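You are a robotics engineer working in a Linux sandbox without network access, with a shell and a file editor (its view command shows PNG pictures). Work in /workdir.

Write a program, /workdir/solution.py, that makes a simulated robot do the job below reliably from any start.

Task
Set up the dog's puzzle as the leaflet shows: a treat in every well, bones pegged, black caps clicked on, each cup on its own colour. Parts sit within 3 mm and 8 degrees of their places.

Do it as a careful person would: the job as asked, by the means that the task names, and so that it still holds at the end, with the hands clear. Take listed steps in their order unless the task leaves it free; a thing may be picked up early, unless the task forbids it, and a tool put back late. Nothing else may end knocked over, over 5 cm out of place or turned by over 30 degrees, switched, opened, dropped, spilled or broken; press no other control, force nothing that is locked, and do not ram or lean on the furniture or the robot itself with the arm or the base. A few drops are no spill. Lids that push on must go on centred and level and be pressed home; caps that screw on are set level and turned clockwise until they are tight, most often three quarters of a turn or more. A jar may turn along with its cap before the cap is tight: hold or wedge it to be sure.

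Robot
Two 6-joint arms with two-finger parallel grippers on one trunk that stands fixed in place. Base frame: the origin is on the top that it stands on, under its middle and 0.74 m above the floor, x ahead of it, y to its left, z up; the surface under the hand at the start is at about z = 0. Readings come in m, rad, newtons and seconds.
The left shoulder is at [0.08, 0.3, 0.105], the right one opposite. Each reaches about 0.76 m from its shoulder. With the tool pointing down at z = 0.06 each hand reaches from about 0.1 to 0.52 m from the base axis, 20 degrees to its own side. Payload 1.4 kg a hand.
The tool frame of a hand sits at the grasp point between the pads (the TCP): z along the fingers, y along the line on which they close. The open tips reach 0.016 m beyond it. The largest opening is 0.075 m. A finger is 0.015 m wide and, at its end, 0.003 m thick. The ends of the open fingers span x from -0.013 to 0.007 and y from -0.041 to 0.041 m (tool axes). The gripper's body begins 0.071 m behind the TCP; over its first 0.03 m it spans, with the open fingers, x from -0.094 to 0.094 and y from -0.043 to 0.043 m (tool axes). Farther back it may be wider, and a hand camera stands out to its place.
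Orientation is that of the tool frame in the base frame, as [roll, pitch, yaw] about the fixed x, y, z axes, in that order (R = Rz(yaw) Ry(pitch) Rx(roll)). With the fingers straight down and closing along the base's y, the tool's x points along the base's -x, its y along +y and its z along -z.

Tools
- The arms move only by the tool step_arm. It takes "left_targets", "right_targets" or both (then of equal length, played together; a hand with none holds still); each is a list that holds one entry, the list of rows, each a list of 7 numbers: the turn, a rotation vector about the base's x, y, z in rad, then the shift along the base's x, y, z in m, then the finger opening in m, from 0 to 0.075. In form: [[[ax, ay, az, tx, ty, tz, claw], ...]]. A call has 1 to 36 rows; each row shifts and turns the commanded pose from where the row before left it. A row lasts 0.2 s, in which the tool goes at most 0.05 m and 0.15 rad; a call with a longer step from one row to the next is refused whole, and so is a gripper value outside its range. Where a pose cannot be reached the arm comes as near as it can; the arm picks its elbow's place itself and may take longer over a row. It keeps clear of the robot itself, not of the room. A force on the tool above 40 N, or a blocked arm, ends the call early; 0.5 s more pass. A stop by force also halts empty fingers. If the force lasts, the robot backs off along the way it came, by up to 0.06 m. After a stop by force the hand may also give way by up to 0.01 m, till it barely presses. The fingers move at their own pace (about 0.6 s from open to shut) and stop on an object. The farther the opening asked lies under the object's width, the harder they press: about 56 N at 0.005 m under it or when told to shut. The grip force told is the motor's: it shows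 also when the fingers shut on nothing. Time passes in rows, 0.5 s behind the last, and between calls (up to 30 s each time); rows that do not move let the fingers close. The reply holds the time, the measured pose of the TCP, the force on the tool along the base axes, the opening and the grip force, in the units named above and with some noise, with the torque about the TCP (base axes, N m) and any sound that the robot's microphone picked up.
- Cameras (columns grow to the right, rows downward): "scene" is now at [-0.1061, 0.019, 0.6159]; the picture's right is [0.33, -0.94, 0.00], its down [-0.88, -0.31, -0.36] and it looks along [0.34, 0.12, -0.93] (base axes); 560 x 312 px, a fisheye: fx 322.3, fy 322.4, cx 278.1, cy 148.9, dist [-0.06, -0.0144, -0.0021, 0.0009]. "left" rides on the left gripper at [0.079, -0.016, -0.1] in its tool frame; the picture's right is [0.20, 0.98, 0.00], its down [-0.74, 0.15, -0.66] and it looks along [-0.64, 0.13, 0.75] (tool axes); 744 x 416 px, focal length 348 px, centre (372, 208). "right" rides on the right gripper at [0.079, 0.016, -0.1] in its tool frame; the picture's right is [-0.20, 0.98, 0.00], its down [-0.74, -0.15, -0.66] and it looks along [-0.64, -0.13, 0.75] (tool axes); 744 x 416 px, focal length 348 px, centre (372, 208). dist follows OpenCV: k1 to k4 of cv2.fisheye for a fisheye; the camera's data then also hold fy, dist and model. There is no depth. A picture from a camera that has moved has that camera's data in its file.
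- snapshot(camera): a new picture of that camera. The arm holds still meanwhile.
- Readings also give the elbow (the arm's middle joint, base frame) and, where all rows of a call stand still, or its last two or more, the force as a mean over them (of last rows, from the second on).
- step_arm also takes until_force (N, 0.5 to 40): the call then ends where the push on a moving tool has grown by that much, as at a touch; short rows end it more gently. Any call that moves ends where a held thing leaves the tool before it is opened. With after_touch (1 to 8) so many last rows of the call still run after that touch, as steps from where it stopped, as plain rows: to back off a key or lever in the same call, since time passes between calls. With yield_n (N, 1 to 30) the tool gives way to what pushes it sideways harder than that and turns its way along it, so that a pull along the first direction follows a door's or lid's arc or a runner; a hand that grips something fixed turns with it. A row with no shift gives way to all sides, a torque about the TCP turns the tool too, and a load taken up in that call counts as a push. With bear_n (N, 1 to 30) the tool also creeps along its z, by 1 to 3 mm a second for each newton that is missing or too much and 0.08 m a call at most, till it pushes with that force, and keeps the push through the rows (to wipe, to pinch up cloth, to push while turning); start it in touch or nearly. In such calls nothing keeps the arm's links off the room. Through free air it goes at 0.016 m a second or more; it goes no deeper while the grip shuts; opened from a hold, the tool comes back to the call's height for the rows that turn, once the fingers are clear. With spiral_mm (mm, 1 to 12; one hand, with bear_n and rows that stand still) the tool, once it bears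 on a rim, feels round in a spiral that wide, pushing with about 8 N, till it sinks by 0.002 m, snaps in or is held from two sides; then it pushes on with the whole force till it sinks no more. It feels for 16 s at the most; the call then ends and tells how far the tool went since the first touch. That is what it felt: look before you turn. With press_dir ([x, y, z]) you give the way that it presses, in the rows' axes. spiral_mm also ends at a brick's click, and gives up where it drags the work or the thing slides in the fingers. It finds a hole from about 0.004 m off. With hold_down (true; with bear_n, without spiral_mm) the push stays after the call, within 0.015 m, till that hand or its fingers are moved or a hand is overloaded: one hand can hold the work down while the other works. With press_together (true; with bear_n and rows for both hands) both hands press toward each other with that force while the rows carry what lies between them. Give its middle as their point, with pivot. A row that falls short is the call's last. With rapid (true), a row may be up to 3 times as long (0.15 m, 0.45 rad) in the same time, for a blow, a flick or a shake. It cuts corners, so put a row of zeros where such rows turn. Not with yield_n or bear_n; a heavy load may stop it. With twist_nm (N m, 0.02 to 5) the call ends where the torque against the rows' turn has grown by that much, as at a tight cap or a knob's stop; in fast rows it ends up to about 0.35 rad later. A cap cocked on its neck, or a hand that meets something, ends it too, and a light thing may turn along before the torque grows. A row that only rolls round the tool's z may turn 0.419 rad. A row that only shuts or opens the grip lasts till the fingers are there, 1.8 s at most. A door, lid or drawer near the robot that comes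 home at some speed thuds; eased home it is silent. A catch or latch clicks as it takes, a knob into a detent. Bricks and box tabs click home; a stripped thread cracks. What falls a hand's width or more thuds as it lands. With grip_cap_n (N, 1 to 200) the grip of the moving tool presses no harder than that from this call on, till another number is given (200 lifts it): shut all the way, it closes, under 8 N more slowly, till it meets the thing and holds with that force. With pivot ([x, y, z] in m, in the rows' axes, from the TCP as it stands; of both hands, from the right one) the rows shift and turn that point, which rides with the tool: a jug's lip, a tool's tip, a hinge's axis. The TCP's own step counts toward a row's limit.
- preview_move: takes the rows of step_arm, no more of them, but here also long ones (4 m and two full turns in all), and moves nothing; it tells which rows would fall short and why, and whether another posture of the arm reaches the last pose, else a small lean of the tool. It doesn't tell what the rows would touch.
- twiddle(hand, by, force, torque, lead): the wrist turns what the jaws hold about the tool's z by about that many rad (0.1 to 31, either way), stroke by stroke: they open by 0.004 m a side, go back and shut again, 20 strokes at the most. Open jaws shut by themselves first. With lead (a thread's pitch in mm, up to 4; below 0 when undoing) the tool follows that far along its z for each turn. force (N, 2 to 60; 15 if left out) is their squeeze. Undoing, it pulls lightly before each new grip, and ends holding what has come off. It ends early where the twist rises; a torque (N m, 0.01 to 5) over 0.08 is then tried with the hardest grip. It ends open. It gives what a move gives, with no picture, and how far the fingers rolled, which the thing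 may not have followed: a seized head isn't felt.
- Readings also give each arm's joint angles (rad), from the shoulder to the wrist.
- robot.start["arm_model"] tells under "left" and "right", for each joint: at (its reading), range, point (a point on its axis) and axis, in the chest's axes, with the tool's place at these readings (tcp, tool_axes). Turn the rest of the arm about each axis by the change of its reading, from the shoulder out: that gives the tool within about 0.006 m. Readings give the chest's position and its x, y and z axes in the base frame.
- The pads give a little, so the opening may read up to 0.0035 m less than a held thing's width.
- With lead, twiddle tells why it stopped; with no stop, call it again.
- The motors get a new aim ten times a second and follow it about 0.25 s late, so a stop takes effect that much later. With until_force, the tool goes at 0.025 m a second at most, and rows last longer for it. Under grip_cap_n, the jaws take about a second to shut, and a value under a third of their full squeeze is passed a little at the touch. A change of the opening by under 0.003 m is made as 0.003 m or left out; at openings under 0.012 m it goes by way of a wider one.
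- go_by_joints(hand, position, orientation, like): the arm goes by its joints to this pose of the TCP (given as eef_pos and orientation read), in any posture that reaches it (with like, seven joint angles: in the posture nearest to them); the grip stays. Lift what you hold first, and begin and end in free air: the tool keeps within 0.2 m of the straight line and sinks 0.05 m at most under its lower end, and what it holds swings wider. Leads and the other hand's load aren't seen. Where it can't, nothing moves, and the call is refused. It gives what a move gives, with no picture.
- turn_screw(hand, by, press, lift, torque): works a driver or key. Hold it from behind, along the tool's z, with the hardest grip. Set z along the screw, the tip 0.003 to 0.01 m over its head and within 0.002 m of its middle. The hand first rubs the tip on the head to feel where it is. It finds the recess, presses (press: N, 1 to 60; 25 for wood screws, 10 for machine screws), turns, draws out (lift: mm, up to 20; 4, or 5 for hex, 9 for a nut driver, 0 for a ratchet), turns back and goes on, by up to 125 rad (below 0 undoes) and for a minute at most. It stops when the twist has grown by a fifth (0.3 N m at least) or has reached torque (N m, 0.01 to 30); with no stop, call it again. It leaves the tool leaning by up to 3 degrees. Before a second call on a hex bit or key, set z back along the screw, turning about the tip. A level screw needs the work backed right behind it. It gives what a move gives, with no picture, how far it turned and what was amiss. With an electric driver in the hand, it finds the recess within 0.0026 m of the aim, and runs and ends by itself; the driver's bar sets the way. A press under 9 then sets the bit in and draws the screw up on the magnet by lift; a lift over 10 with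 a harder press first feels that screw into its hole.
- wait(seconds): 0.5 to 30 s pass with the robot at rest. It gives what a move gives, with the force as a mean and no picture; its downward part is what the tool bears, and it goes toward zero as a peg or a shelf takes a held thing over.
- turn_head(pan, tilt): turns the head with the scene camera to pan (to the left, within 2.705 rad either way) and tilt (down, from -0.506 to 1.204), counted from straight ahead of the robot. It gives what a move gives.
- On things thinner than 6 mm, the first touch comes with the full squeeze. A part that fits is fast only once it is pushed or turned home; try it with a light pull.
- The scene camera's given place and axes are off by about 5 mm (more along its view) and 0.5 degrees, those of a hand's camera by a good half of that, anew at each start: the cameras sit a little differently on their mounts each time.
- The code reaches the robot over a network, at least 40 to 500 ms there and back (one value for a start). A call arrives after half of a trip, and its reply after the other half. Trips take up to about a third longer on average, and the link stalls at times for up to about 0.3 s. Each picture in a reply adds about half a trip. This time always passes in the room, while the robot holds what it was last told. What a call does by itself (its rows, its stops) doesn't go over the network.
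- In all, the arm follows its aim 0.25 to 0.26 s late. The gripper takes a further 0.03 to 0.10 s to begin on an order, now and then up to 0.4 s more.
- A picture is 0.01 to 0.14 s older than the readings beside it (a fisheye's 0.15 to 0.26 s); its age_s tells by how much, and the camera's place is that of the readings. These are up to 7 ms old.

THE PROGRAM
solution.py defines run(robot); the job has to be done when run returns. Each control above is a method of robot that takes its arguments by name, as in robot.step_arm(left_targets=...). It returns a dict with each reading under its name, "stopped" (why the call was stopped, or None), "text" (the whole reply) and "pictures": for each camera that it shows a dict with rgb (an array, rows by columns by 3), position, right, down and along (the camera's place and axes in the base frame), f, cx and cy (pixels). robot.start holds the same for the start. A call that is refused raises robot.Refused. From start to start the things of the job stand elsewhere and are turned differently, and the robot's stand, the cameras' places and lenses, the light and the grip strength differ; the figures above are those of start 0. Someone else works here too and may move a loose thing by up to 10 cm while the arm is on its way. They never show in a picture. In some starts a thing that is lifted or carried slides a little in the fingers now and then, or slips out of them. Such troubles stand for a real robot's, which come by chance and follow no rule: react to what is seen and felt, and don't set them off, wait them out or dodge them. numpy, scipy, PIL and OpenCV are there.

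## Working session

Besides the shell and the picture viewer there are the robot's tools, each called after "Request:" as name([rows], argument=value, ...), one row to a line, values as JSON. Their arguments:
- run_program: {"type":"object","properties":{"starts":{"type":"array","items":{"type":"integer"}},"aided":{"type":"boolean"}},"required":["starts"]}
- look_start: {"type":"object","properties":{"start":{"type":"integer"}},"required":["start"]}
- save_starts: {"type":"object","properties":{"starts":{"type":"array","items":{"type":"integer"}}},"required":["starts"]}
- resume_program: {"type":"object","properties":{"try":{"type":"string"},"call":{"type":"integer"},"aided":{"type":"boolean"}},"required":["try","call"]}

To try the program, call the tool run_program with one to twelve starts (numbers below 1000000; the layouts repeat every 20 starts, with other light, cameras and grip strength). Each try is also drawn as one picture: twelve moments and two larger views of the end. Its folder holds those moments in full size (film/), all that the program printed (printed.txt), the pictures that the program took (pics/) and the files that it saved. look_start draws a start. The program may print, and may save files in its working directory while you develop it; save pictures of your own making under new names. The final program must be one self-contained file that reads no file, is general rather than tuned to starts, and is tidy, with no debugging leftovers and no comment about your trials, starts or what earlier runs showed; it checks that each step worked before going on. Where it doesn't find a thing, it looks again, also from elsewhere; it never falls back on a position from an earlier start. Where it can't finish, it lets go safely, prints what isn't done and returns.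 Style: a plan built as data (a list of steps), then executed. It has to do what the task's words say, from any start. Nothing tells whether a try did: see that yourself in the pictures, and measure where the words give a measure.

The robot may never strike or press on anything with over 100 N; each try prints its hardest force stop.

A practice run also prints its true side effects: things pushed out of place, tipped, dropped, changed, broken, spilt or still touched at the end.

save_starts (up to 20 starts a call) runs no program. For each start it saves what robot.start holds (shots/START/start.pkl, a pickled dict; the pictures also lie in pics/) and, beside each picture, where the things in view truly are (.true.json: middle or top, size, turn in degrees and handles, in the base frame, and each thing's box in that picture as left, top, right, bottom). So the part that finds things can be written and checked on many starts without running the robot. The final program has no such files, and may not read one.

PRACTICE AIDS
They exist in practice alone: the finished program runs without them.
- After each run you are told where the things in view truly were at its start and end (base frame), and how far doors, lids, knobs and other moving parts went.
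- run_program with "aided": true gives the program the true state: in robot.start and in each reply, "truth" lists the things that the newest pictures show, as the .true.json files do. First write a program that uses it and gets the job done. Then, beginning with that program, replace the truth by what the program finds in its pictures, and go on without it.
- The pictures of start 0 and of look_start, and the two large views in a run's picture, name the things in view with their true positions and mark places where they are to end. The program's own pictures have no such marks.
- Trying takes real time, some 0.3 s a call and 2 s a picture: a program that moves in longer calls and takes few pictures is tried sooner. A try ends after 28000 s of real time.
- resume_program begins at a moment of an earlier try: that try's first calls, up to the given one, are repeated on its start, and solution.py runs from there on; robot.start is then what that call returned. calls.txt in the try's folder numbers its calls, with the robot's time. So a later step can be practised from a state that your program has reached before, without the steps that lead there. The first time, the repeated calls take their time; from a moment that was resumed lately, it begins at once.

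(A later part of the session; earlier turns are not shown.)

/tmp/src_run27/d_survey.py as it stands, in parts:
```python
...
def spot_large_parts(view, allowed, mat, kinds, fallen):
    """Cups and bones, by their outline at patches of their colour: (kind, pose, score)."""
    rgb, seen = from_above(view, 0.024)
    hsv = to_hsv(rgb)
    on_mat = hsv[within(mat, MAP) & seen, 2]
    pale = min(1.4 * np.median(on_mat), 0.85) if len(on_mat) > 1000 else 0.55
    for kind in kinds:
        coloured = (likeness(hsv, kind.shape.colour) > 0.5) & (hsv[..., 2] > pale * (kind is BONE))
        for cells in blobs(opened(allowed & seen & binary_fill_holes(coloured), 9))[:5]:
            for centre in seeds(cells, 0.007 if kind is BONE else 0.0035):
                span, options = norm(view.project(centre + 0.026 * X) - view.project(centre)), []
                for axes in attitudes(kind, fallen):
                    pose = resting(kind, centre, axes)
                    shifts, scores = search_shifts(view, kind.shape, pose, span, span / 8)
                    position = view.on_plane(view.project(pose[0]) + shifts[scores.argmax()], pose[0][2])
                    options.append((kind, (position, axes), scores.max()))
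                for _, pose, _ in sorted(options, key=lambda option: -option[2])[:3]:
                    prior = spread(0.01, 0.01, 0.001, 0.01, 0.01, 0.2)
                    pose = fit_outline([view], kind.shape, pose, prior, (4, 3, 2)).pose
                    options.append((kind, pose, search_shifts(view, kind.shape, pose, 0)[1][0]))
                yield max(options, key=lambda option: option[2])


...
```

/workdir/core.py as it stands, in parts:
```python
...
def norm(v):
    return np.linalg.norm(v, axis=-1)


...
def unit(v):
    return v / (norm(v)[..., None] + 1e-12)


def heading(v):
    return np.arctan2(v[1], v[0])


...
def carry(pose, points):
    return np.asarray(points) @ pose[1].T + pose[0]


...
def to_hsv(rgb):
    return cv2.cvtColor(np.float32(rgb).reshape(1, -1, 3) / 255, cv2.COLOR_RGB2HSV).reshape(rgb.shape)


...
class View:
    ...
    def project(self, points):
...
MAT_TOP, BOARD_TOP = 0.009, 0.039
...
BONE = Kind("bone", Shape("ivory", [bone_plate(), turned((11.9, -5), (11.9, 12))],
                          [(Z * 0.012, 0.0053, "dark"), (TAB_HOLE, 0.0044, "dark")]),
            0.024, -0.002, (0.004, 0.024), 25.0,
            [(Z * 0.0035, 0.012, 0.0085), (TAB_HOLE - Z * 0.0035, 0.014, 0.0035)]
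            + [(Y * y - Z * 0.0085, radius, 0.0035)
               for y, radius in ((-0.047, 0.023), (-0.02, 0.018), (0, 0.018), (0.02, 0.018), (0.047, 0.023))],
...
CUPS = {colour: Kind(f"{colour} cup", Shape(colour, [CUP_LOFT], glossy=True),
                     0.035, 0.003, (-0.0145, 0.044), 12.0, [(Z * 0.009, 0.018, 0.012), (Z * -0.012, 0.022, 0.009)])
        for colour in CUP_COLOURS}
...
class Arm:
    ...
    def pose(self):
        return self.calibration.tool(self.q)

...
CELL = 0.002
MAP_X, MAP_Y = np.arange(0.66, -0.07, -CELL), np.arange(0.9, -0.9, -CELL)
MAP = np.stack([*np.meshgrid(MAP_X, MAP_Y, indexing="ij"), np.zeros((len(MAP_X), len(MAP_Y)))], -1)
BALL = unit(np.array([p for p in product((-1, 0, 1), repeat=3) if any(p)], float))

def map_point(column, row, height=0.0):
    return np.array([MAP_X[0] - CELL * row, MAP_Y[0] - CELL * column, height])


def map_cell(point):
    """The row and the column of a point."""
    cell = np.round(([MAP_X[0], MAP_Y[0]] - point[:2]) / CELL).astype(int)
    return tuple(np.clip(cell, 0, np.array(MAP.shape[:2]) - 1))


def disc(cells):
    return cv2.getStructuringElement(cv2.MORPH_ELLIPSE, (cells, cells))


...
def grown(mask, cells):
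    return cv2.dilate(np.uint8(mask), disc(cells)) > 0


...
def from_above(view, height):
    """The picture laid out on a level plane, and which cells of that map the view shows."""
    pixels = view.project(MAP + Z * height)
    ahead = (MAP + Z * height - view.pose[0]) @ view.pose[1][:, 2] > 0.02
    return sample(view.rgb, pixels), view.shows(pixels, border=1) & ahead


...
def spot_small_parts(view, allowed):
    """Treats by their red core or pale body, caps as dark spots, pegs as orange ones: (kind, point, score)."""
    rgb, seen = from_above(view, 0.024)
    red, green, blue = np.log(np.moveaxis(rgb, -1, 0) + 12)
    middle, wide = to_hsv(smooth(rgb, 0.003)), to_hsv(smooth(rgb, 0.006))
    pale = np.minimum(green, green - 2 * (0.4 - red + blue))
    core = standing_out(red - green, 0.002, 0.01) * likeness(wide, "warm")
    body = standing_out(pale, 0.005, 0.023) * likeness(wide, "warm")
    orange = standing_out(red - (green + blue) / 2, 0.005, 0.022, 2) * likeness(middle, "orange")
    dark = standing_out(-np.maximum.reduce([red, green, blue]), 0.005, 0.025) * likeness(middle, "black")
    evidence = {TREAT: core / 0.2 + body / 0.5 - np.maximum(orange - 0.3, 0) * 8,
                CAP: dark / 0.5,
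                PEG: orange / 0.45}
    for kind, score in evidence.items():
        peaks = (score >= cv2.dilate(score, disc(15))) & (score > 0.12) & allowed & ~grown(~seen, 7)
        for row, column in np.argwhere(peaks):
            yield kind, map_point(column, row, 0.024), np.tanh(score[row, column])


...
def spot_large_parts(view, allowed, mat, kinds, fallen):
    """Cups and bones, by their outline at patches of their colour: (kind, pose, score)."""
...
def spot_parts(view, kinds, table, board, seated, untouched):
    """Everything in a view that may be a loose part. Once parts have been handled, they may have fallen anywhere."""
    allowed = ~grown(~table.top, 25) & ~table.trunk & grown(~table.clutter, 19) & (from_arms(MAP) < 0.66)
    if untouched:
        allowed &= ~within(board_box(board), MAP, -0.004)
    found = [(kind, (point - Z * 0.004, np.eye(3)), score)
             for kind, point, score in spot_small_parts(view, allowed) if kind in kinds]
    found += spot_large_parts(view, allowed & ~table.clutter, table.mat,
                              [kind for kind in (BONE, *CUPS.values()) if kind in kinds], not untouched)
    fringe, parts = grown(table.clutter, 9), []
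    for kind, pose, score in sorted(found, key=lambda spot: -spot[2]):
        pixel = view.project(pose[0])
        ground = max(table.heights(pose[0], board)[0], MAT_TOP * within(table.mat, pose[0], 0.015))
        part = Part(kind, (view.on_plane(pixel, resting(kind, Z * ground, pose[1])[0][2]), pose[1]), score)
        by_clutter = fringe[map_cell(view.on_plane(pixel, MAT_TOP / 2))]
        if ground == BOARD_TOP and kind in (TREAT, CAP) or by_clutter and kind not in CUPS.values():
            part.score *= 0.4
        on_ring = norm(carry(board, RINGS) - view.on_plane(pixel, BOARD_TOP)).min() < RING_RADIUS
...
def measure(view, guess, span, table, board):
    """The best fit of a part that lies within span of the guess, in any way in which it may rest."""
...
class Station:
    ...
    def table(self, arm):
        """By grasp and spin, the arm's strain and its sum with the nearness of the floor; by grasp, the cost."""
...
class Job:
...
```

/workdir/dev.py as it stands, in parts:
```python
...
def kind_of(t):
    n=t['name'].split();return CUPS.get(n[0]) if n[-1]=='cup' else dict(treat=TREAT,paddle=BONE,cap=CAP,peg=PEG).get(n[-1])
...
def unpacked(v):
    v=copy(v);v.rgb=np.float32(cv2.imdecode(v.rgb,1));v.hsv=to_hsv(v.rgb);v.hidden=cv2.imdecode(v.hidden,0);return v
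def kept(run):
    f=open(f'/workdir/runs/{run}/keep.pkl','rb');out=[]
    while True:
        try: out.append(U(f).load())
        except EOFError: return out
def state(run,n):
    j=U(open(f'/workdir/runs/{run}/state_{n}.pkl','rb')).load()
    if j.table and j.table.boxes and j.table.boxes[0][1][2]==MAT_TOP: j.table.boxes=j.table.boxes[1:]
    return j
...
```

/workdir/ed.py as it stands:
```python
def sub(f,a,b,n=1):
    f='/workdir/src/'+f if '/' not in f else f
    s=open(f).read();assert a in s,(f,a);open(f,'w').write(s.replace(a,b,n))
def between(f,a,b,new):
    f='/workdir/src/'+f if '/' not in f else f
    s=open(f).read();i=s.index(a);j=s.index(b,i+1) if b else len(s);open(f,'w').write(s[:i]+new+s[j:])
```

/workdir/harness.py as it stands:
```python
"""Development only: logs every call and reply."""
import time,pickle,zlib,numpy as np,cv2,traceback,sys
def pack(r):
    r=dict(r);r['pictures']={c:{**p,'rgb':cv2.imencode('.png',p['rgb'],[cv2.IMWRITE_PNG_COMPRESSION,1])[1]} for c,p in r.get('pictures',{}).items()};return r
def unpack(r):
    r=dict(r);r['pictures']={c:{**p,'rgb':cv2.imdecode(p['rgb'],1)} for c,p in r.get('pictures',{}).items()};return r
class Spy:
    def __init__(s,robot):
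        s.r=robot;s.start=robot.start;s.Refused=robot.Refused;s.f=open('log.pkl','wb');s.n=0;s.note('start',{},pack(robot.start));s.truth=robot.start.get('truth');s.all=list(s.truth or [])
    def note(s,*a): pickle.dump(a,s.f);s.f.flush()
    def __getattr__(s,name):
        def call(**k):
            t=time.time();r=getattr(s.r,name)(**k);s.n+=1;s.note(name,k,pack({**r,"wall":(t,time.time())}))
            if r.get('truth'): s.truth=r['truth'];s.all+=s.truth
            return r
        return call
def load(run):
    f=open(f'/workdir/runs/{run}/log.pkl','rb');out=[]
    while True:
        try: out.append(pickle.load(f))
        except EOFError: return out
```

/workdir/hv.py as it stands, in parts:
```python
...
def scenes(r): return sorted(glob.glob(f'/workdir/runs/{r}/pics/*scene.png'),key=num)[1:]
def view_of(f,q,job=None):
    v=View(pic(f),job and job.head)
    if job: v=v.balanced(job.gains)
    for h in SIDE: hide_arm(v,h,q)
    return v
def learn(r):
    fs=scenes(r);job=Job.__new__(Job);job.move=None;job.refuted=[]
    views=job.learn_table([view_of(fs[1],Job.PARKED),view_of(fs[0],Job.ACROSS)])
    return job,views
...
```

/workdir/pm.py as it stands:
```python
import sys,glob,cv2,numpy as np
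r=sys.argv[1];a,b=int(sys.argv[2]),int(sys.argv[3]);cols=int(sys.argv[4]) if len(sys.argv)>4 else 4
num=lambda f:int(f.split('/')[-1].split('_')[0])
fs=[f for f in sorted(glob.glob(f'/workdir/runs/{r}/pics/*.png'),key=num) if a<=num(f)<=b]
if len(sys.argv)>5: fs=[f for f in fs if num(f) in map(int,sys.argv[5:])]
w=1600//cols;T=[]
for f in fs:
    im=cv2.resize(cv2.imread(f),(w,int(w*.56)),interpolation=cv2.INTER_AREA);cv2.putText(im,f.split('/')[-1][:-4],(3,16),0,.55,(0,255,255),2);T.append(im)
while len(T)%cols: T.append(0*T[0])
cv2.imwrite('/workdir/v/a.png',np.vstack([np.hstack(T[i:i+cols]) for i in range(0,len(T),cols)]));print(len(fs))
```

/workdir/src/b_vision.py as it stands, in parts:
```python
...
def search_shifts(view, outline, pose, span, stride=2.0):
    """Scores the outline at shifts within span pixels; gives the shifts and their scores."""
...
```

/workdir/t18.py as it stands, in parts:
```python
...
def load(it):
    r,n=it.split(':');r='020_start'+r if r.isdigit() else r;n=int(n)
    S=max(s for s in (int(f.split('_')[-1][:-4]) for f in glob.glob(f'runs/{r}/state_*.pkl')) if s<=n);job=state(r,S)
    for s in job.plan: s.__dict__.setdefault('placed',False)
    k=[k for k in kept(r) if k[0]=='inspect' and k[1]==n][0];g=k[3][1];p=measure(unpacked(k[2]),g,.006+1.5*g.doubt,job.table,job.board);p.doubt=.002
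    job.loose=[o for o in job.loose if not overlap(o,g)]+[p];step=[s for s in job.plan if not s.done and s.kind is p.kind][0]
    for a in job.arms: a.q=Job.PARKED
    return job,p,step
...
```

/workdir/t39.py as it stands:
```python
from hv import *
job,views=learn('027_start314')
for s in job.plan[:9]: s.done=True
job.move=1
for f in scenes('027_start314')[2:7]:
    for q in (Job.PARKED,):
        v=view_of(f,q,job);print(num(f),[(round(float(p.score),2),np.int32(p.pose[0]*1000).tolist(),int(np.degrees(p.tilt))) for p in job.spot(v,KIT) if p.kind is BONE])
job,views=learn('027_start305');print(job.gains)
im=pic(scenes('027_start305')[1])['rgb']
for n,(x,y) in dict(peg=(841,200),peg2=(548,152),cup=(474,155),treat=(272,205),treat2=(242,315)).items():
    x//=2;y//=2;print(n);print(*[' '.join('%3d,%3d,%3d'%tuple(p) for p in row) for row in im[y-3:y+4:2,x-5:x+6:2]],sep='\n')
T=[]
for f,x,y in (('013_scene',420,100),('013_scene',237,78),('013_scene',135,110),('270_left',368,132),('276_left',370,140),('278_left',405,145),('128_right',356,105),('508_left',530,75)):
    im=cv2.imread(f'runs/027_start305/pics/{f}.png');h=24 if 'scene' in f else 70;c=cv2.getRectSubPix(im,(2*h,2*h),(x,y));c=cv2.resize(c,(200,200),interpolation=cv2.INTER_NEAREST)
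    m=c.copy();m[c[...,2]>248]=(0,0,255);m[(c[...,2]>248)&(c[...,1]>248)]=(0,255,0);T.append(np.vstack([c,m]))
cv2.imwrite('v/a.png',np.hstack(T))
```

View /workdir/v/a.png

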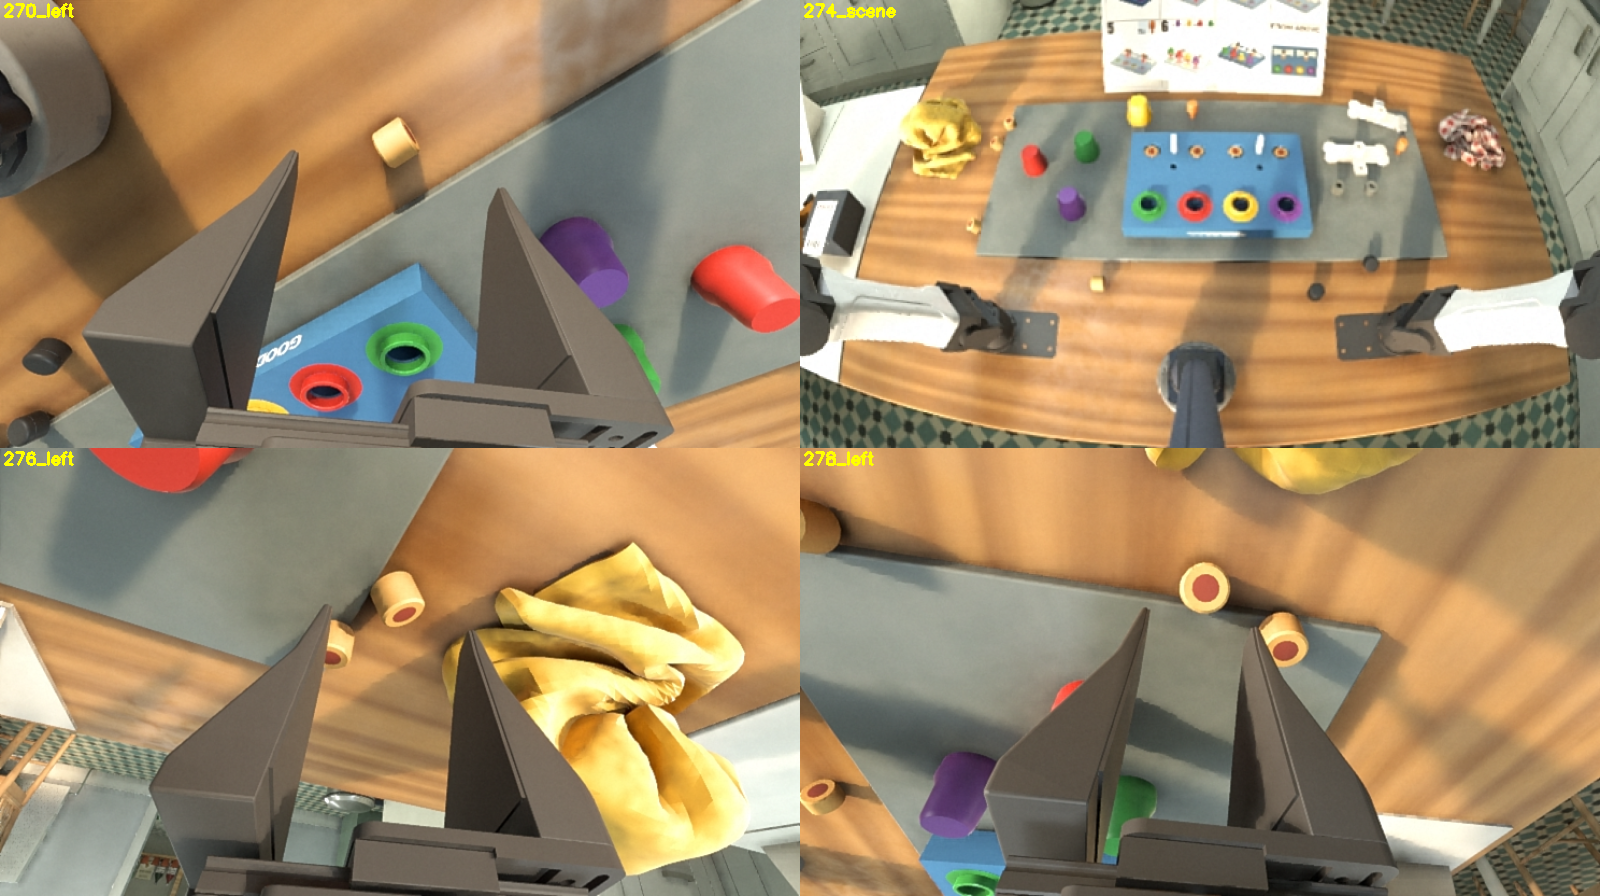

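```bash
cd /workdir; cat > t43.py <<'EOF'
"""t43.py core exposure step: replay close looks"""
import sys,importlib.util,collections,glob
spec=importlib.util.spec_from_file_location('core',sys.argv[1]);m=importlib.util.module_from_spec(spec);sys.modules['core']=m;spec.loader.exec_module(m)
from dev import *
m.log=lambda *a:None
E=float(sys.argv[2]);out={};i=0
for r in sorted(glob.glob('runs/02[16]_*')):
    r=r[5:];st=sorted(int(f.split('_')[-1][:-4]) for f in glob.glob(f'runs/{r}/state_*.pkl'));job=state(r,st[0])
    for tag,n,v,things,truth,board in kept(r):
        if tag!='inspect': continue
        g=things[1];v=unpacked(v)
        v.rgb=np.minimum(v.rgb*E,255);v.hsv=to_hsv(v.rgb)
        x,y=np.int32(v.project(g.pose[0]));patch=v.hsv[max(y-30,0):y+30,max(x-30,0):x+30,2]
        if patch.size==0 or (patch>.95).mean()<0.03: continue
        i+=1
        if i%int(sys.argv[3]): continue
        T=[t for t in truth if kind_of(t) is g.kind];p=measure(v,g,0.006+1.5*g.doubt,job.table,board)
        c=carry(p.pose,-X*.01*(p.kind is BONE));t=min(T,key=lambda t:norm(c-t['centre'])) if T else dict(centre=np.zeros(3),tilt=0)
        a=np.degrees(p.tilt);b=t['tilt']
        out[r,n]=(g.kind.name,float(p.score),norm(c-t['centre'])*1000,abs(min(a,180-a)-min(b,180-b)),norm((g.pose[0]-t['centre'])[:2])*1000)
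pickle.dump(out,open(sys.argv[4],'wb'))
EOF
cat > t44.py <<'EOF'
import pickle,sys,numpy as np
A,B=(pickle.load(open(f,'rb')) for f in sys.argv[1:3])
for k in sorted({v[0] for v in A.values()}):
    for name,D in (('old',A),('new',B)):
        R=np.array([v[1:] for v in D.values() if v[0]==k]);real=R[:,3]<25;ok=real&(R[:,0]>.4)
        print(k,name,'n',real.sum(),'score %.2f'%R[real,0].mean(),'low',(real&~ok).sum(),'wrong',(ok&((R[:,1]>6)|(R[:,2]>15))).sum(),'err %.1f'%np.median(R[ok,1]),'false',(~real&(R[:,0]>.4)).sum(),'of',(~real).sum())
EOF
(python3 t43.py /tmp/core_run27.py 1.0 1 /tmp/o1.pkl; python3 t43.py /tmp/core_run27.py 1.4 3 /tmp/o2.pkl) & (python3 t43.py core.py 1.0 1 /tmp/n1.pkl; python3 t43.py core.py 1.4 3 /tmp/n2.pkl); wait; python3 t44.py /tmp/o1.pkl /tmp/n1.pkl; echo; python3 t44.py /tmp/o2.pkl /tmp/n2.pkl
```

```text
bone old n 6 score 0.64 low 0 wrong 2 err 3.6 false 0 of 0
bone new n 6 score 0.64 low 0 wrong 2 err 3.6 false 0 of 0
peg old n 2 score 0.78 low 0 wrong 1 err 9.5 false 0 of 0
peg new n 2 score 0.79 low 0 wrong 1 err 9.5 false 0 of 0
red cup old n 1 score 0.65 low 0 wrong 1 err 10.8 false 0 of 0
red cup new n 1 score 0.65 low 0 wrong 1 err 10.8 false 0 of 0
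treat old n 6 score 0.95 low 0 wrong 6 err 11.2 false 0 of 0
treat new n 6 score 0.97 low 0 wrong 6 err 11.2 false 0 of 0
yellow cup old n 1 score 0.61 low 0 wrong 1 err 10.6 false 0 of 0
yellow cup new n 1 score 0.63 low 0 wrong 1 err 10.6 false 0 of 0

bone old n 21 score 0.60 low 2 wrong 12 err 7.0 false 1 of 3
bone new n 21 score 0.60 low 2 wrong 12 err 7.0 false 1 of 3
cap old n 0 score nan low 0 wrong 0 err nan false 0 of 1
cap new n 0 score nan low 0 wrong 0 err nan false 0 of 1
peg old n 8 score 0.69 low 1 wrong 2 err 5.0 false 0 of 0
peg new n 8 score 0.81 low 0 wrong 3 err 5.2 false 0 of 0
purple cup old n 2 score 0.58 low 0 wrong 2 err 9.3 false 0 of 0
purple cup new n 2 score 0.60 low 0 wrong 2 err 9.3 false 0 of 0
red cup old n 3 score 0.66 low 0 wrong 2 err 9.4 false 0 of 0
red cup new n 3 score 0.66 low 0 wrong 2 err 9.5 false 0 of 0
treat old n 25 score 0.87 low 1 wrong 19 err 8.0 false 0 of 2
treat new n 25 score 0.92 low 0 wrong 19 err 7.6 false 0 of 2
yellow cup old n 7 score 0.65 low 0 wrong 4 err 6.9 false 0 of 0
yellow cup new n 7 score 0.65 low 0 wrong 4 err 6.9 false 0 of 0/workdir/t44.py:6: RuntimeWarning: Mean of empty slice.
  print(k,name,'n',real.sum(),'score %.2f'%R[real,0].mean(),'low',(real&~ok).sum(),'wrong',(ok&((R[:,1]>6)|(R[:,2]>15))).sum(),'err %.1f'%np.median(R[ok,1]),'false',(~real&(R[:,0]>.4)).sum(),'of',(~real).sum())
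numpy/_core/_methods.py:144: RuntimeWarning: invalid value encountered in scalar divide
  ret = ret.dtype.type(ret / rcount)
numpy/_core/fromnumeric.py:3860: RuntimeWarning: Mean of empty slice.
  return _methods._mean(a, axis=axis, dtype=dtype,
```

```bash
cd /workdir; python3 - <<'EOF'
from ed import *
between('d_survey.py','def map_cell(point):','def disc(','''def map_cell(points):
    """The rows and the columns of points."""
    cells = np.round(([MAP_X[0], MAP_Y[0]] - points[..., :2]) / CELL).astype(int)
    return tuple(np.moveaxis(np.clip(cells, 0, np.array(MAP.shape[:2]) - 1), -1, 0))


''')
sub('d_survey.py','''    found += spot_large_parts(view, allowed & ~table.clutter, table.mat,
                              [kind for kind in (BONE, *CUPS.values()) if kind in kinds], not untouched)
''','''    eye = view.pose[0]
    behind = eye + (MAP + Z * SPOT_HEIGHT - eye) * (eye[2] - MAT_TOP / 2) / (eye[2] - SPOT_HEIGHT)
    found += spot_large_parts(view, allowed & ~table.clutter & ~table.clutter[map_cell(behind)], table.mat,
                              [kind for kind in (BONE, *CUPS.values()) if kind in kinds], not untouched)
''')
sub('d_survey.py','from_above(view, 0.024)','from_above(view, SPOT_HEIGHT)',2)
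sub('d_survey.py','map_point(column, row, 0.024)','map_point(column, row, SPOT_HEIGHT)')
sub('d_survey.py','BALL = unit(','SPOT_HEIGHT = 0.024     # of the plane on which parts are looked for\nBALL = unit(')
EOF
./build.sh; sed -i '/^job,views=learn(.027_start305/,$d' t39.py; python3 t39.py; (V=1 python3 t41.py core.py 1.0 '02[0167]_*' > /tmp/e.txt 2>&1 &  python3 t41.py core.py 1.3 '02[0167]_*' > /tmp/f.txt 2>&1; wait); tail -qn1 /tmp/[cdef].txt
```

```text
272 [(0.9, [278, -319, 21], 179), (0.28, [444, -179, 21], 179), (0.24, [49, 209, 12], 179)]
306 [(0.19, [452, -192, 21], 179), (0.47, [151, -369, 21], 179), (0.4, [220, -522, 12], 0), (0.38, [105, 237, 12], 179), (0.38, [218, -463, 12], 179)]
310 [(0.29, [444, -179, 21], 179)]
317 [(0.29, [444, -179, 21], 179)]
321 [(0.29, [443, -180, 21], 179), (0.47, [149, -374, 21], 179), (0.4, [221, -521, 12], 179), (0.37, [217, -464, 12], 179)]
core.py 1.0 772 missed {'treat': 27, 'peg': 9, 'cap': 1} false {'cap': 135, 'treat': 16, 'bone': 4, 'peg': 3}
core.py 1.3 772 missed {'treat': 23, 'peg': 8, 'cap': 1} false {'cap': 129, 'treat': 19, 'bone': 5, 'peg': 3, 'yellow cup': 1}
core.py 1.0 772 missed {'treat': 27, 'peg': 9, 'cap': 1} false {'cap': 135, 'treat': 16, 'bone': 4, 'peg': 3}
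core.py 1.3 772 missed {'treat': 23, 'peg': 8, 'cap': 1} false {'cap': 129, 'treat': 19, 'bone': 5, 'peg': 3}
```

```bash
cd /workdir; python3 pm.py 027_start314 306 448 2 306 317 448 310
```

```text
4
```

View /workdir/v/a.png

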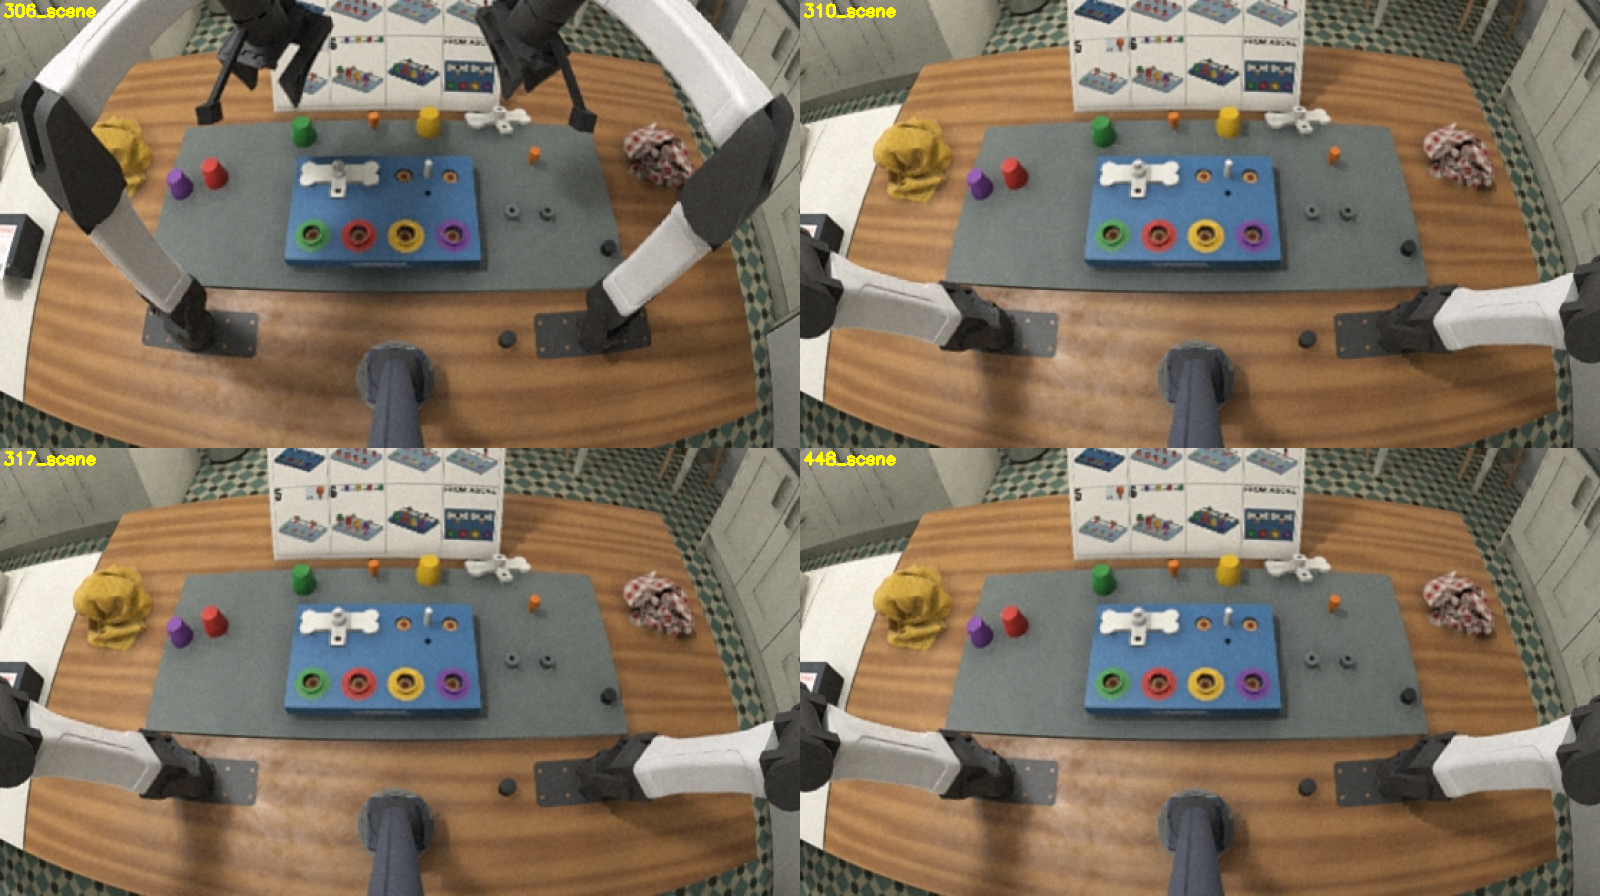

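```bash
cd /workdir; cat > t45.py <<'EOF'
from hv import *
job,views=learn('027_start314')
f=scenes('027_start314')[5];v=view_of(f,Job.PARKED,job);table=job.table
for name,view in (('first',views[0]),('later',v)):
  eye=view.pose[0];behind = eye + (MAP + Z * SPOT_HEIGHT - eye) * (eye[2] - MAT_TOP / 2) / (eye[2] - SPOT_HEIGHT)
  allowed = ~grown(~table.top, 25) & ~table.trunk & ~table.clutter & ~table.clutter[map_cell(behind)]
  for fallen in (False,True):
    print(name,fallen,[(round(float(s),2),np.int32(p[0]*1000).tolist(),int(np.degrees(heading(p[1][:,0]))),int(p[1][2,2])) for k,p,s in spot_large_parts(view,allowed,table.mat,[BONE],fallen) if p[0][0]>.39])
rgb,seen=from_above(v,SPOT_HEIGHT);im=np.uint8(rgb.clip(0,255));im2=im.copy();im2[~allowed]//=2
r,c=map_cell(np.array([.44,-.2,0]));cv2.imwrite('v/a.png',cv2.resize(np.hstack([x[r-50:r+50,c-70:c+70,::-1] for x in (im,im2)]),None,fx=5,fy=5,interpolation=cv2.INTER_NEAREST))
EOF
python3 t45.py
```

```text
first False [(0.78, [435, -212, 20], 9, 0)]
first True [(0.91, [421, -206, 20], 10, 0)]
later False [(0.63, [460, -190, 20], 4, 0), (0.62, [457, -183, 20], -169, 0)]
later True [(0.51, [450, -191, 21], -8, 0), (0.72, [444, -179, 21], 15, -1)]
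```

View /workdir/v/a.png

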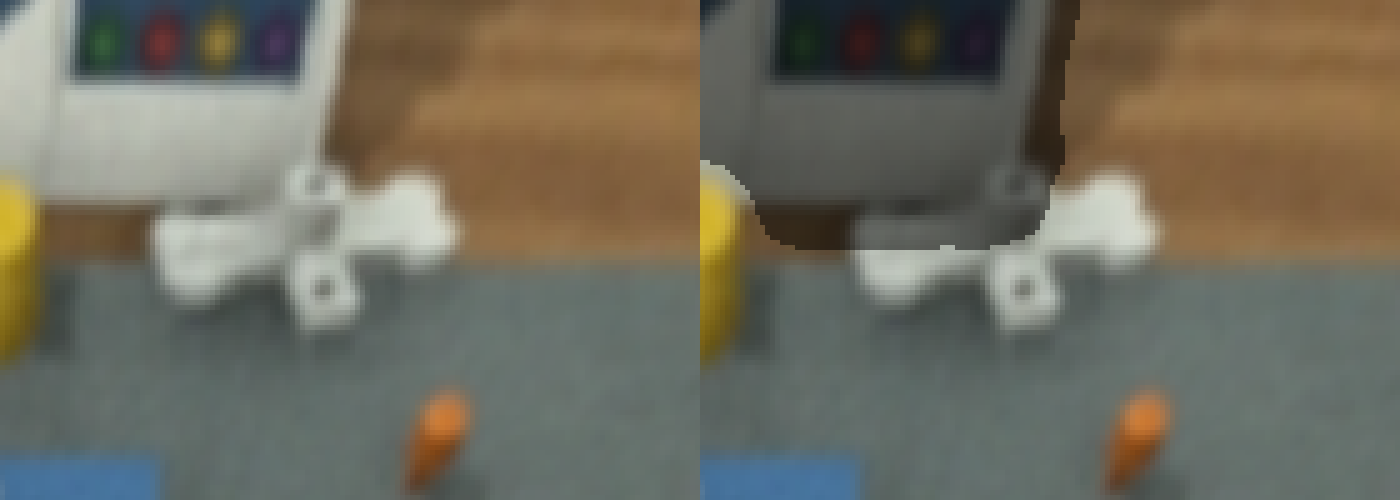

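```bash
cd /workdir; grep -n "def search_shifts" -A22 src/b_vision.py; python3 - <<'EOF'
from ed import *
sub('d_survey.py','''                span, options = norm(view.project(centre + 0.026 * X) - view.project(centre)), []
''','''                step, options = norm(view.project(centre + 0.00325 * X) - view.project(centre)), []
''')
sub('d_survey.py','search_shifts(view, kind.shape, pose, span, span / 8)','search_shifts(view, kind.shape, pose, step * (16 if kind is BONE else 8), step)')
EOF
./build.sh; time python3 t45.py; python3 t39.py
```

```text
258:def search_shifts(view, outline, pose, span, stride=2.0):
259-    """Scores the outline at shifts within span pixels; gives the shifts and their scores."""
260-    _, pixels, normals, colours = cast(view, outline, pose)
261-    steps = np.arange(-span, span + 0.1, stride)
262-    shifts = np.stack(np.meshgrid(steps, steps), -1).reshape(-1, 2)
263-    if len(pixels) < 10:
264-        return shifts, np.zeros(len(shifts))
265-    thin = slice(None, None, 1 + len(pixels) // 160)
266-    depth = np.clip(norm(pixels.std(0)) / 5, 1.3, 2.5)
267-    pixels, normals, colours = pixels[thin, None] + shifts, normals[thin, None], colours[thin]
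268-    before, after = (sample(view.rgb, pixels + side * normals) for side in (-depth, depth))
269-    step, match = edge_strength(before, after, to_hsv(before), to_hsv(after), colours)
270-    seen = view.shows(pixels)
271-    return shifts, (seen * match * step**2 / (step**2 + 25.0**2)).sum(0) / (0.7 * seen.sum(0) + 0.3 * len(seen))
272-
273-
274-# ------------------------------------------------------------------------- the board and the hand
275-
276-MAT_TOP, BOARD_TOP = 0.009, 0.039
277-MAT_GREY = np.array([0.9, 1.0, 0.97])
278-BOARD_HALF = np.array([0.09, 0.14])
279-RINGS = [np.array([-0.052, y, 0.0]) for y in (0.102, 0.034, -0.034, -0.102)]
280-POSTS = [np.array([0.052, y, 0.0]) for y in (0.068, -0.068)]
first False [(0.78, [435, -212, 20], 9, 0)]
first True [(0.91, [421, -206, 20], 10, 0)]
later False [(0.66, [457, -181, 21], 14, 1), (0.62, [460, -183, 20], 12, 0)]
later True [(0.76, [441, -179, 21], 15, -1), (0.72, [444, -179, 21], 15, -1)]
272 [(0.9, [278, -319, 21], 179), (0.31, [441, -180, 21], 179), (0.26, [60, 212, 12], 179)]
306 [(0.31, [441, -180, 21], 179), (0.49, [98, 271, 12], 179), (0.4, [155, -505, 12], 179), (0.39, [210, -494, 12], 179)]
310 [(0.3, [441, -179, 21], 179)]
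317 [(0.3, [441, -179, 21], 179)]
321 [(0.3, [441, -179, 21], 179), (0.47, [151, -369, 21], 179), (0.39, [221, -521, 12], 179)]
real	0m12.904s
user	0m13.454s
sys	0m0.255s
```

```bash
cd /workdir; python3 - <<'EOF'
from ed import *
sub('d_survey.py','''                step, options = norm(view.project(centre + 0.00325 * X) - view.project(centre)), []
''','''                span, options = norm(view.project(centre + 0.026 * X) - view.project(centre)), []
''')
sub('d_survey.py','search_shifts(view, kind.shape, pose, step * (16 if kind is BONE else 8), step)','search_shifts(view, kind.shape, pose, span, span / 8)')
EOF
./build.sh; cat src/e_room.py; cat t40.py; grep -n "refused" src/*.py; cat runs/027_start314/printed.txt | head -20
```

```text
# ------------------------------------------------------------------------------- keeping clear

def strewn(corners, spacing):
    """Points along a chain of corners."""
    corners = np.array(corners, float)
    return np.vstack([np.linspace(a, b, int(norm(b - a) / spacing) + 2) for a, b in zip(corners, corners[1:])])


SHADOW_ROOM = 0.004     # the least room that is reckoned round a thing which may not be there
FAR_TIP, FAR_KINK = BACK_TIP * [0, 1, 1] - X * 0.0079, BACK_KINK * [0, 1, 1] - X * 0.029
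FINGER_POINTS = np.vstack([strewn(edge, 0.008) for edge in (
    [PAD_ROOT_NEAR, PAD_TIP_NEAR, PAD_TIP_FAR, PAD_ROOT_FAR],
    [BACK_HEEL, BACK_ROOT, BACK_KINK, BACK_TIP, FAR_TIP, FAR_KINK, BACK_ROOT - X * 0.058, BACK_HEEL - X * 0.065],
    [(BACK_TIP + FAR_TIP) / 2, (BACK_KINK + FAR_KINK) / 2, BACK_ROOT - X * 0.03])])
BODY_POINTS = np.array([*product(np.linspace(-0.094, 0.01, 6), np.linspace(-0.06, 0.06, 6), [-0.071]),
                        *product([-0.102], np.linspace(-0.06, 0.06, 5), [-0.06]),
                        *product((-0.096, -0.044, 0.012), (-0.06, 0.0, 0.06), [-0.1]),
                        *product((0.062, 0.096), (-0.032, 0.0, 0.032), (-0.087, -0.122)),
                        *product((-0.09, 0.03), (-0.04, 0.04), (-0.16, -0.2))])


def finger_points(gap):
    return np.vstack([on_finger(FINGER_POINTS, side, gap) for side in (1, -1)])


def hand_points(gap):
    return np.vstack([finger_points(gap), BODY_POINTS])


def to_segment(points, a, b):
    along = np.clip((points - a) @ (b - a) / ((b - a) @ (b - a)), 0, 1)
    return norm(points - a - along[..., None] * (b - a))


def outside(*excesses):
    """Distance to a solid from how far a point lies beyond each of its bounds; below 0 inside."""
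    return np.sqrt(sum(np.maximum(e, 0) ** 2 for e in excesses)) + np.minimum(np.maximum.reduce(excesses), 0)


def to_box(points, box):
    return outside(*(np.abs(carry(inverse(box[0]), points)) - box[1]).T)


@dataclass
class Room:
    """What stands in the way: columns (as of a part), boxes (pose, half sizes), rods (a, b, radius), and the mat."""
    columns: np.ndarray
    boxes: list
    rods: list = ()
    mat: tuple = None

    def distances(self, points, floor=0.0, reach=0.04):
        """How far each point is from the nearest thing but the mat; columns beyond the reach may be left out."""
        nearest = points[:, 2] - floor
        for box in self.boxes:
            nearest = np.minimum(nearest, to_box(points, box))
        for a, b, radius in self.rods:
            nearest = np.minimum(nearest, to_segment(points, a, b) - radius)
        radii = reach + self.columns[:, 2:3]
        near = self.columns[((self.columns[:, :2] + radii > points[:, :2].min(0))
                             & (self.columns[:, :2] - radii < points[:, :2].max(0))).all(1)]
        low = points[:, 2] < near[:, 3].max(initial=-1) + reach
        if low.any():
            x, y, z = points[low].T[:, :, None]
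            gaps = outside(np.hypot(x - near[:, 0], y - near[:, 1]) - near[:, 2], z - near[:, 3])
            gaps = np.where(near[:, 4], gaps, np.maximum(gaps, SHADOW_ROOM))
            nearest[low] = np.minimum(nearest[low], gaps.min(1))
        return nearest


TRUNK = Room(np.array([[0, 0, 0.048, 0.048, True]] + [[*arm_base(hand)[:2], 0.03, 0.1, True] for hand in SIDE]),
             [((arm_base(hand) * [1, 1, 0], np.eye(3)), np.array([0.033, 0.102, 0.054])) for hand in SIDE],
             [(np.array([0.016, 0.0, 0.05]), np.array([-0.192, 0.0, 0.5]), 0.024)]
             + [(arm_base(hand) + Z * 0.02, arm_base(hand) + Z * 0.03, 0.04) for hand in SIDE])
SHELL_POINTS = {hand: np.array([*product(np.linspace(-0.091, 0, 7), np.linspace(-0.061, 0.061, 5), (-0.06, -0.1)),
                                *product((0.074, 0.091), np.array([-0.03, -0.018, -0.007]) * side, (-0.105, -0.133)),
                                *product((-0.088, -0.035), (-0.04, 0.04), (-0.13, -0.16, -0.2))])
                for hand, side in SIDE.items()}


def room_to_spare(room, arm, q, points):
    """The distances from points of the tool to the room and the trunk, and to the mat."""
    points = carry(arm.calibration.tool(q), points)
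    return np.minimum(room.distances(points), TRUNK.distances(points, floor=-1)), to_box(points, room.mat)


def room_to_itself(hand, q, gap):
    """How far the hand is from where the robot, which goes by its readings, keeps it clear of itself."""
    pose, (base, shoulder, elbow, *_), axes = links(hand, q)
    points = carry(pose, np.vstack([finger_points(gap), SHELL_POINTS[hand]]))
    inner = 0.019 * np.cross(axes[1], unit(elbow - shoulder))
    return min(TRUNK.distances(points, floor=-1).min() - 0.006,
               to_segment(points, shoulder + inner, elbow + inner).min() - 0.034,
               norm(points - (0.35 * base + 0.65 * shoulder + Z * 0.0245)).min() - 0.048)
from dev import *
from harness import load
import glob,re
np.set_printoptions(precision=2)
out=[]
for r in sorted(glob.glob('runs/02[016]_*')):
    txt=open(r+'/log.txt').read()
    if 'out of reach' not in txt: continue
    L=load(r[5:])
    for n,(name,k,rep) in enumerate(L):
        if name=='step_arm' and 'out of reach' in rep['text']:
            h='left' if 'left_targets' in k else 'right'
            q=solve_joints(h,(np.array(rep[h+'_eef_pos']),Rotation.from_euler('xyz',rep[h+'_orientation']).as_matrix()));g=rep[h+'_finger_gap']
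            pose,P,_=links(h,q)
            seg=lambda a,b:TRUNK.distances(np.linspace(a,b,12),floor=-1).min()*1000
            print(r[5:],n,h,np.int32(pose[0]*1000),q,'own %.0f'%(room_to_itself(h,q,g)*1000),'fore %.0f wrist %.0f'%(seg(P[2],P[3]),seg(P[3],P[4])),[l for l in rep['text'].split('\n') if 'reach' in l][0][:150])
            out.append((h,q,g))
pickle.dump(out,open('/tmp/refused.pkl','wb'))
src/c_arm.py:82:        self.refused = []       # postures that it couldn't get to
src/c_arm.py:111:                self.refused += [self.q] * ("out of reach" in self.reply["text"])
src/f_moves.py:103:            cost += 3 * sum(np.abs(q - refused).max(1) < 0.25 for refused in arm.refused)
src/f_moves.py:262:        arm.refused.append(goal)
src/g_job.py:433:            arm.refused.append(arm.q)
bone 1: the right arm stopped: stopped in row 7 (right hand): the held thing left the tool; the commanded pose is now the measured one
bone 2: the bone is not where it was seen
bone 2: no bone is to be seen
cap 1: the left arm stopped: out of reach
cap 1: the left arm stopped: out of reach
cap 1: the left arm stopped: out of reach
cap 1: the left arm stopped: out of reach
cap 1: the left arm stopped: out of reach
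cap 1: the left arm stopped: out of reach
yellow cup: the yellow cup is not where it was seen
```

```bash
cd /workdir; sed -n 1,175p src/f_moves.py
```

```text
# --------------------------------------------------------------------------- grasps and routes

FINGER_PLAY = 0.012
RISE = 0.04     # how far the hand lifts a part before it travels
HOVER = 0.012   # how far above the board's fittings a part arrives


class Grasps:
    """Ways to grip a part: tool poses in the part's frame, by grasp and by spin round the axis of a round part.

    Each option is a tool pose, the part's width there, and a cost.
    """

    def __init__(self, kind, options):
        points, axes, self.widths, self.costs = map(np.array, zip(*options))
        spins = np.array([about_z(a) for a in np.arange(24 if kind.round else 1) * np.pi / 12])
        self.points, self.axes = np.einsum("sij,gj->gsi", spins, points), spins @ axes[:, None]


def grasp_options(kind):
    yaws = np.arange(1 if kind.round else 24) * np.pi / 12
    for pitch, yaw in product(np.radians(range(-175, 181, 5) if kind.round else range(-20, 41, 10)), yaws):
        axes = tool_axes(yaw, pitch)
        drop = max(axes[2] @ (PAD - corner) for corner in (PAD_TIP_NEAR, PAD_TIP_FAR))
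        height, width = (kind.floor + drop, kind.width) if abs(pitch) < 1.7 else kind.waist
        yield Z * height - axes @ PAD, axes, width, 0.4 * min(abs(pitch - 0.15), 1.0) ** 2
    for side, (short, cost) in product((1, -1) if kind in (TREAT, CAP) else (), ((0.0, 0.2), (0.007, 0.6))):
        axes = about_x(side * np.pi / 2)
        yield -axes @ (PAD + Z * short), axes, 2 * kind.half, cost


GRASPS = {kind: Grasps(kind, grasp_options(kind)) for kind in KIT}


def backed_off(tool, distance):
    """The tool pose moved away from a part, halfway between straight up and back along the fingers."""
    return shifted(tool, unit(Z - tool[1][:, 2]) * distance)


def tightness(spare, least, enough):
    """Grows from 0 toward 1 as the room to spare shrinks, and is inf below the least."""
    return np.where(spare < least, np.inf, np.maximum(1 - spare / enough, 0) ** 2)


def crowding(arm, room, tool, gap, rise):
    """How tight the room is for the open hand at a pose and on its way there. A fingertip may brush the mat's edge."""
    points, cost = hand_points(gap), 0.0
    is_finger = points[:, 2] > -0.03
    way = tool, shifted(tool, Z * 0.005), backed_off(tool, RISE / 2), backed_off(tool, RISE), shifted(tool, Z * rise)
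    for pose in way:
        q = arm.joints(pose)
        if q is None:
            return np.inf
        spare, over_mat = room_to_spare(room, arm, q, points)
        body, own = np.minimum(spare, over_mat)[~is_finger].min(), room_to_itself(arm.hand, q, gap)
        cost = max(cost, tightness(spare[is_finger].min(), 0.001, 0.0015 if pose is tool else 0.008) * 4
                   + tightness(over_mat[is_finger].min(), -0.006, 0.002) * 0.25
                   + tightness(body, 0.0005, 0.018) * 2.5 + tightness(body, 0.0005, SHADOW_ROOM) * 5
                   + tightness(own, 0.003, 0.025) * 4 + tightness(own, 0.003, 0.009) * 10)
        if cost == np.inf:
            break
    return cost


class Station:
    """A pose at which a part is to be taken or let go, and what each grasp costs there.

    A cost is only a lower bound until tool() has checked the room for that grasp.
    """
    SOFT_MARGINS = np.array([0.3, 0.3, 0.5, 0.25, 0.3, 0.35])

    def __init__(self, grasps, pose, room, floor=0.0, rest=None, step=None):
        self.grasps, self.pose, self.room, self.floor, self.rest, self.step = grasps, pose, room, floor, rest, step
        self.rise = step.entry - step.fall + HOVER if step else RISE
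        self.tables, self.tools = {}, {}

    def table(self, arm):
        """By grasp and spin, the arm's strain and its sum with the nearness of the floor; by grasp, the cost."""
        if arm not in self.tables:
            points, axes = carry(self.pose, self.grasps.points), self.pose[1] @ self.grasps.axes
            lean, most = np.arccos(np.clip(-axes[..., 2, 2], -1, 1)), self.step.lean if self.step else 1.1
            strains, upright = np.full(lean.shape, np.inf), lean < most
            points, axes, lean = points[upright], axes[upright], lean[upright]
            slant = 0.5 * lean**2 + (lean / most) ** 4 + 6 * axes[:, 2, 1] ** 2
            strains[upright] = slant + self.strain(arm, points, axes)
            if self.rest is None:
                camera_rise = axes[:, 2] @ unit(CAMERA_MOUNT[arm.hand][0] - PAD)
                strains[upright] += 2 * tightness(camera_rise, 0.2 if self.step else -1, 0.55)
            bounds = strains.copy()
            over_floor = points[:, 2] + (axes[:, 2] @ BODY_POINTS.T).min(1) - self.floor
            bounds[upright] += tightness(over_floor, SHADOW_ROOM, 0.018) * 2.5
            self.tables[arm] = strains, bounds, bounds.min(1)
        return self.tables[arm]

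    def strain(self, arm, points, axes):
        """How awkward tool poses are for an arm, at the part and above it. It likes to stay as it is."""
        values, cost = arm.calibration.values, 0.0
        for up in (0, self.rise):
            q = solve_joints(arm.hand, (points + Z * up - values[Calibration.STAND], axes)) - values[Calibration.ZERO]
            cost += tightness(joint_margins(q), 0.09, self.SOFT_MARGINS).sum(1) + 0.04 * np.nan_to_num(q[:, 5]) ** 2
            cost += 3 * sum(np.abs(q - refused).max(1) < 0.25 for refused in arm.refused)
        if norm(arm.pose[0] - self.pose[0]) < 0.08:
            cost -= 0.7 * (np.einsum("nij,ij", axes, arm.pose[1]) > 1 + 2 * np.cos(0.3))
        return cost

    def costs(self, arm):
        return self.table(arm)[2]

    def tool(self, arm, grasp):
        """The tool pose of a grasp at its best spin."""
        if (arm, grasp) not in self.tools:
            (strains, bounds, costs), best = self.table(arm), (np.inf, None)
            for spin in np.argsort(bounds[grasp]):
                if bounds[grasp, spin] >= best[0]:
                    break
                tool = chain(self.pose, (self.grasps.points[grasp, spin], self.grasps.axes[grasp, spin]))
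                gap = self.grasps.widths[grasp] + FINGER_PLAY
                cost = strains[grasp, spin] + crowding(arm, self.room, tool, gap, self.rise)
                best = min(best, (max(cost, bounds[grasp, spin]), tool), key=lambda option: option[0])
            costs[grasp], self.tools[arm, grasp] = best
        return self.tools[arm, grasp]


@dataclass
class Move:
    """Taking a part at one station and letting it go at another."""
    arm: Arm
    grasp: int
    source: Station
    goal: Station

    @property
    def take(self):
        return self.source.tool(self.arm, self.grasp)

    @property
    def leave(self):
        return self.goal.tool(self.arm, self.grasp)

    @property
    def width(self):
        return self.source.grasps.widths[self.grasp]

    @property
    def cost(self):
        if self.take is None or self.leave is None:
            return np.inf
        return (self.source.costs(self.arm) + self.source.grasps.costs + self.goal.costs(self.arm))[self.grasp]


def likeliest_way(arms, sources, goal, stopovers):
    """The moves to the goal that are cheapest as far as is known: their cost, their tolls, and the moves.

    A stopover is a station to let go at, the station at which the part then rests, and a toll.
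    """
    def costs(stations):
        return np.array([[station.costs(arm) for arm in arms] for station in stations])

    leaves, takes, tolls = zip((goal, goal, 0.0), *stopovers)
    leaving, taking = costs(leaves), costs(takes) + goal.grasps.costs
    to_go = leaving[0]
    for _ in range(3):
        after = np.append(0.0, (tolls + (taking + to_go).min((1, 2)))[1:])
        to_go = (leaving + after[:, None, None]).min(0)
    least, toll, moves = (costs(sources) + goal.grasps.costs + to_go).min(), 0.0, []
    while least < np.inf and not (moves and moves[-1].goal is goal):
        totals = costs(sources) + goal.grasps.costs + to_go
        source, arm, grasp = np.unravel_index(totals.argmin(), totals.shape)
        stop = (leaving[:, arm, grasp] + after).argmin()
        moves.append(Move(arms[arm], grasp, sources[source], leaves[stop]))
        sources, toll = [takes[stop]], toll + tolls[stop]
    return least, toll, moves
```

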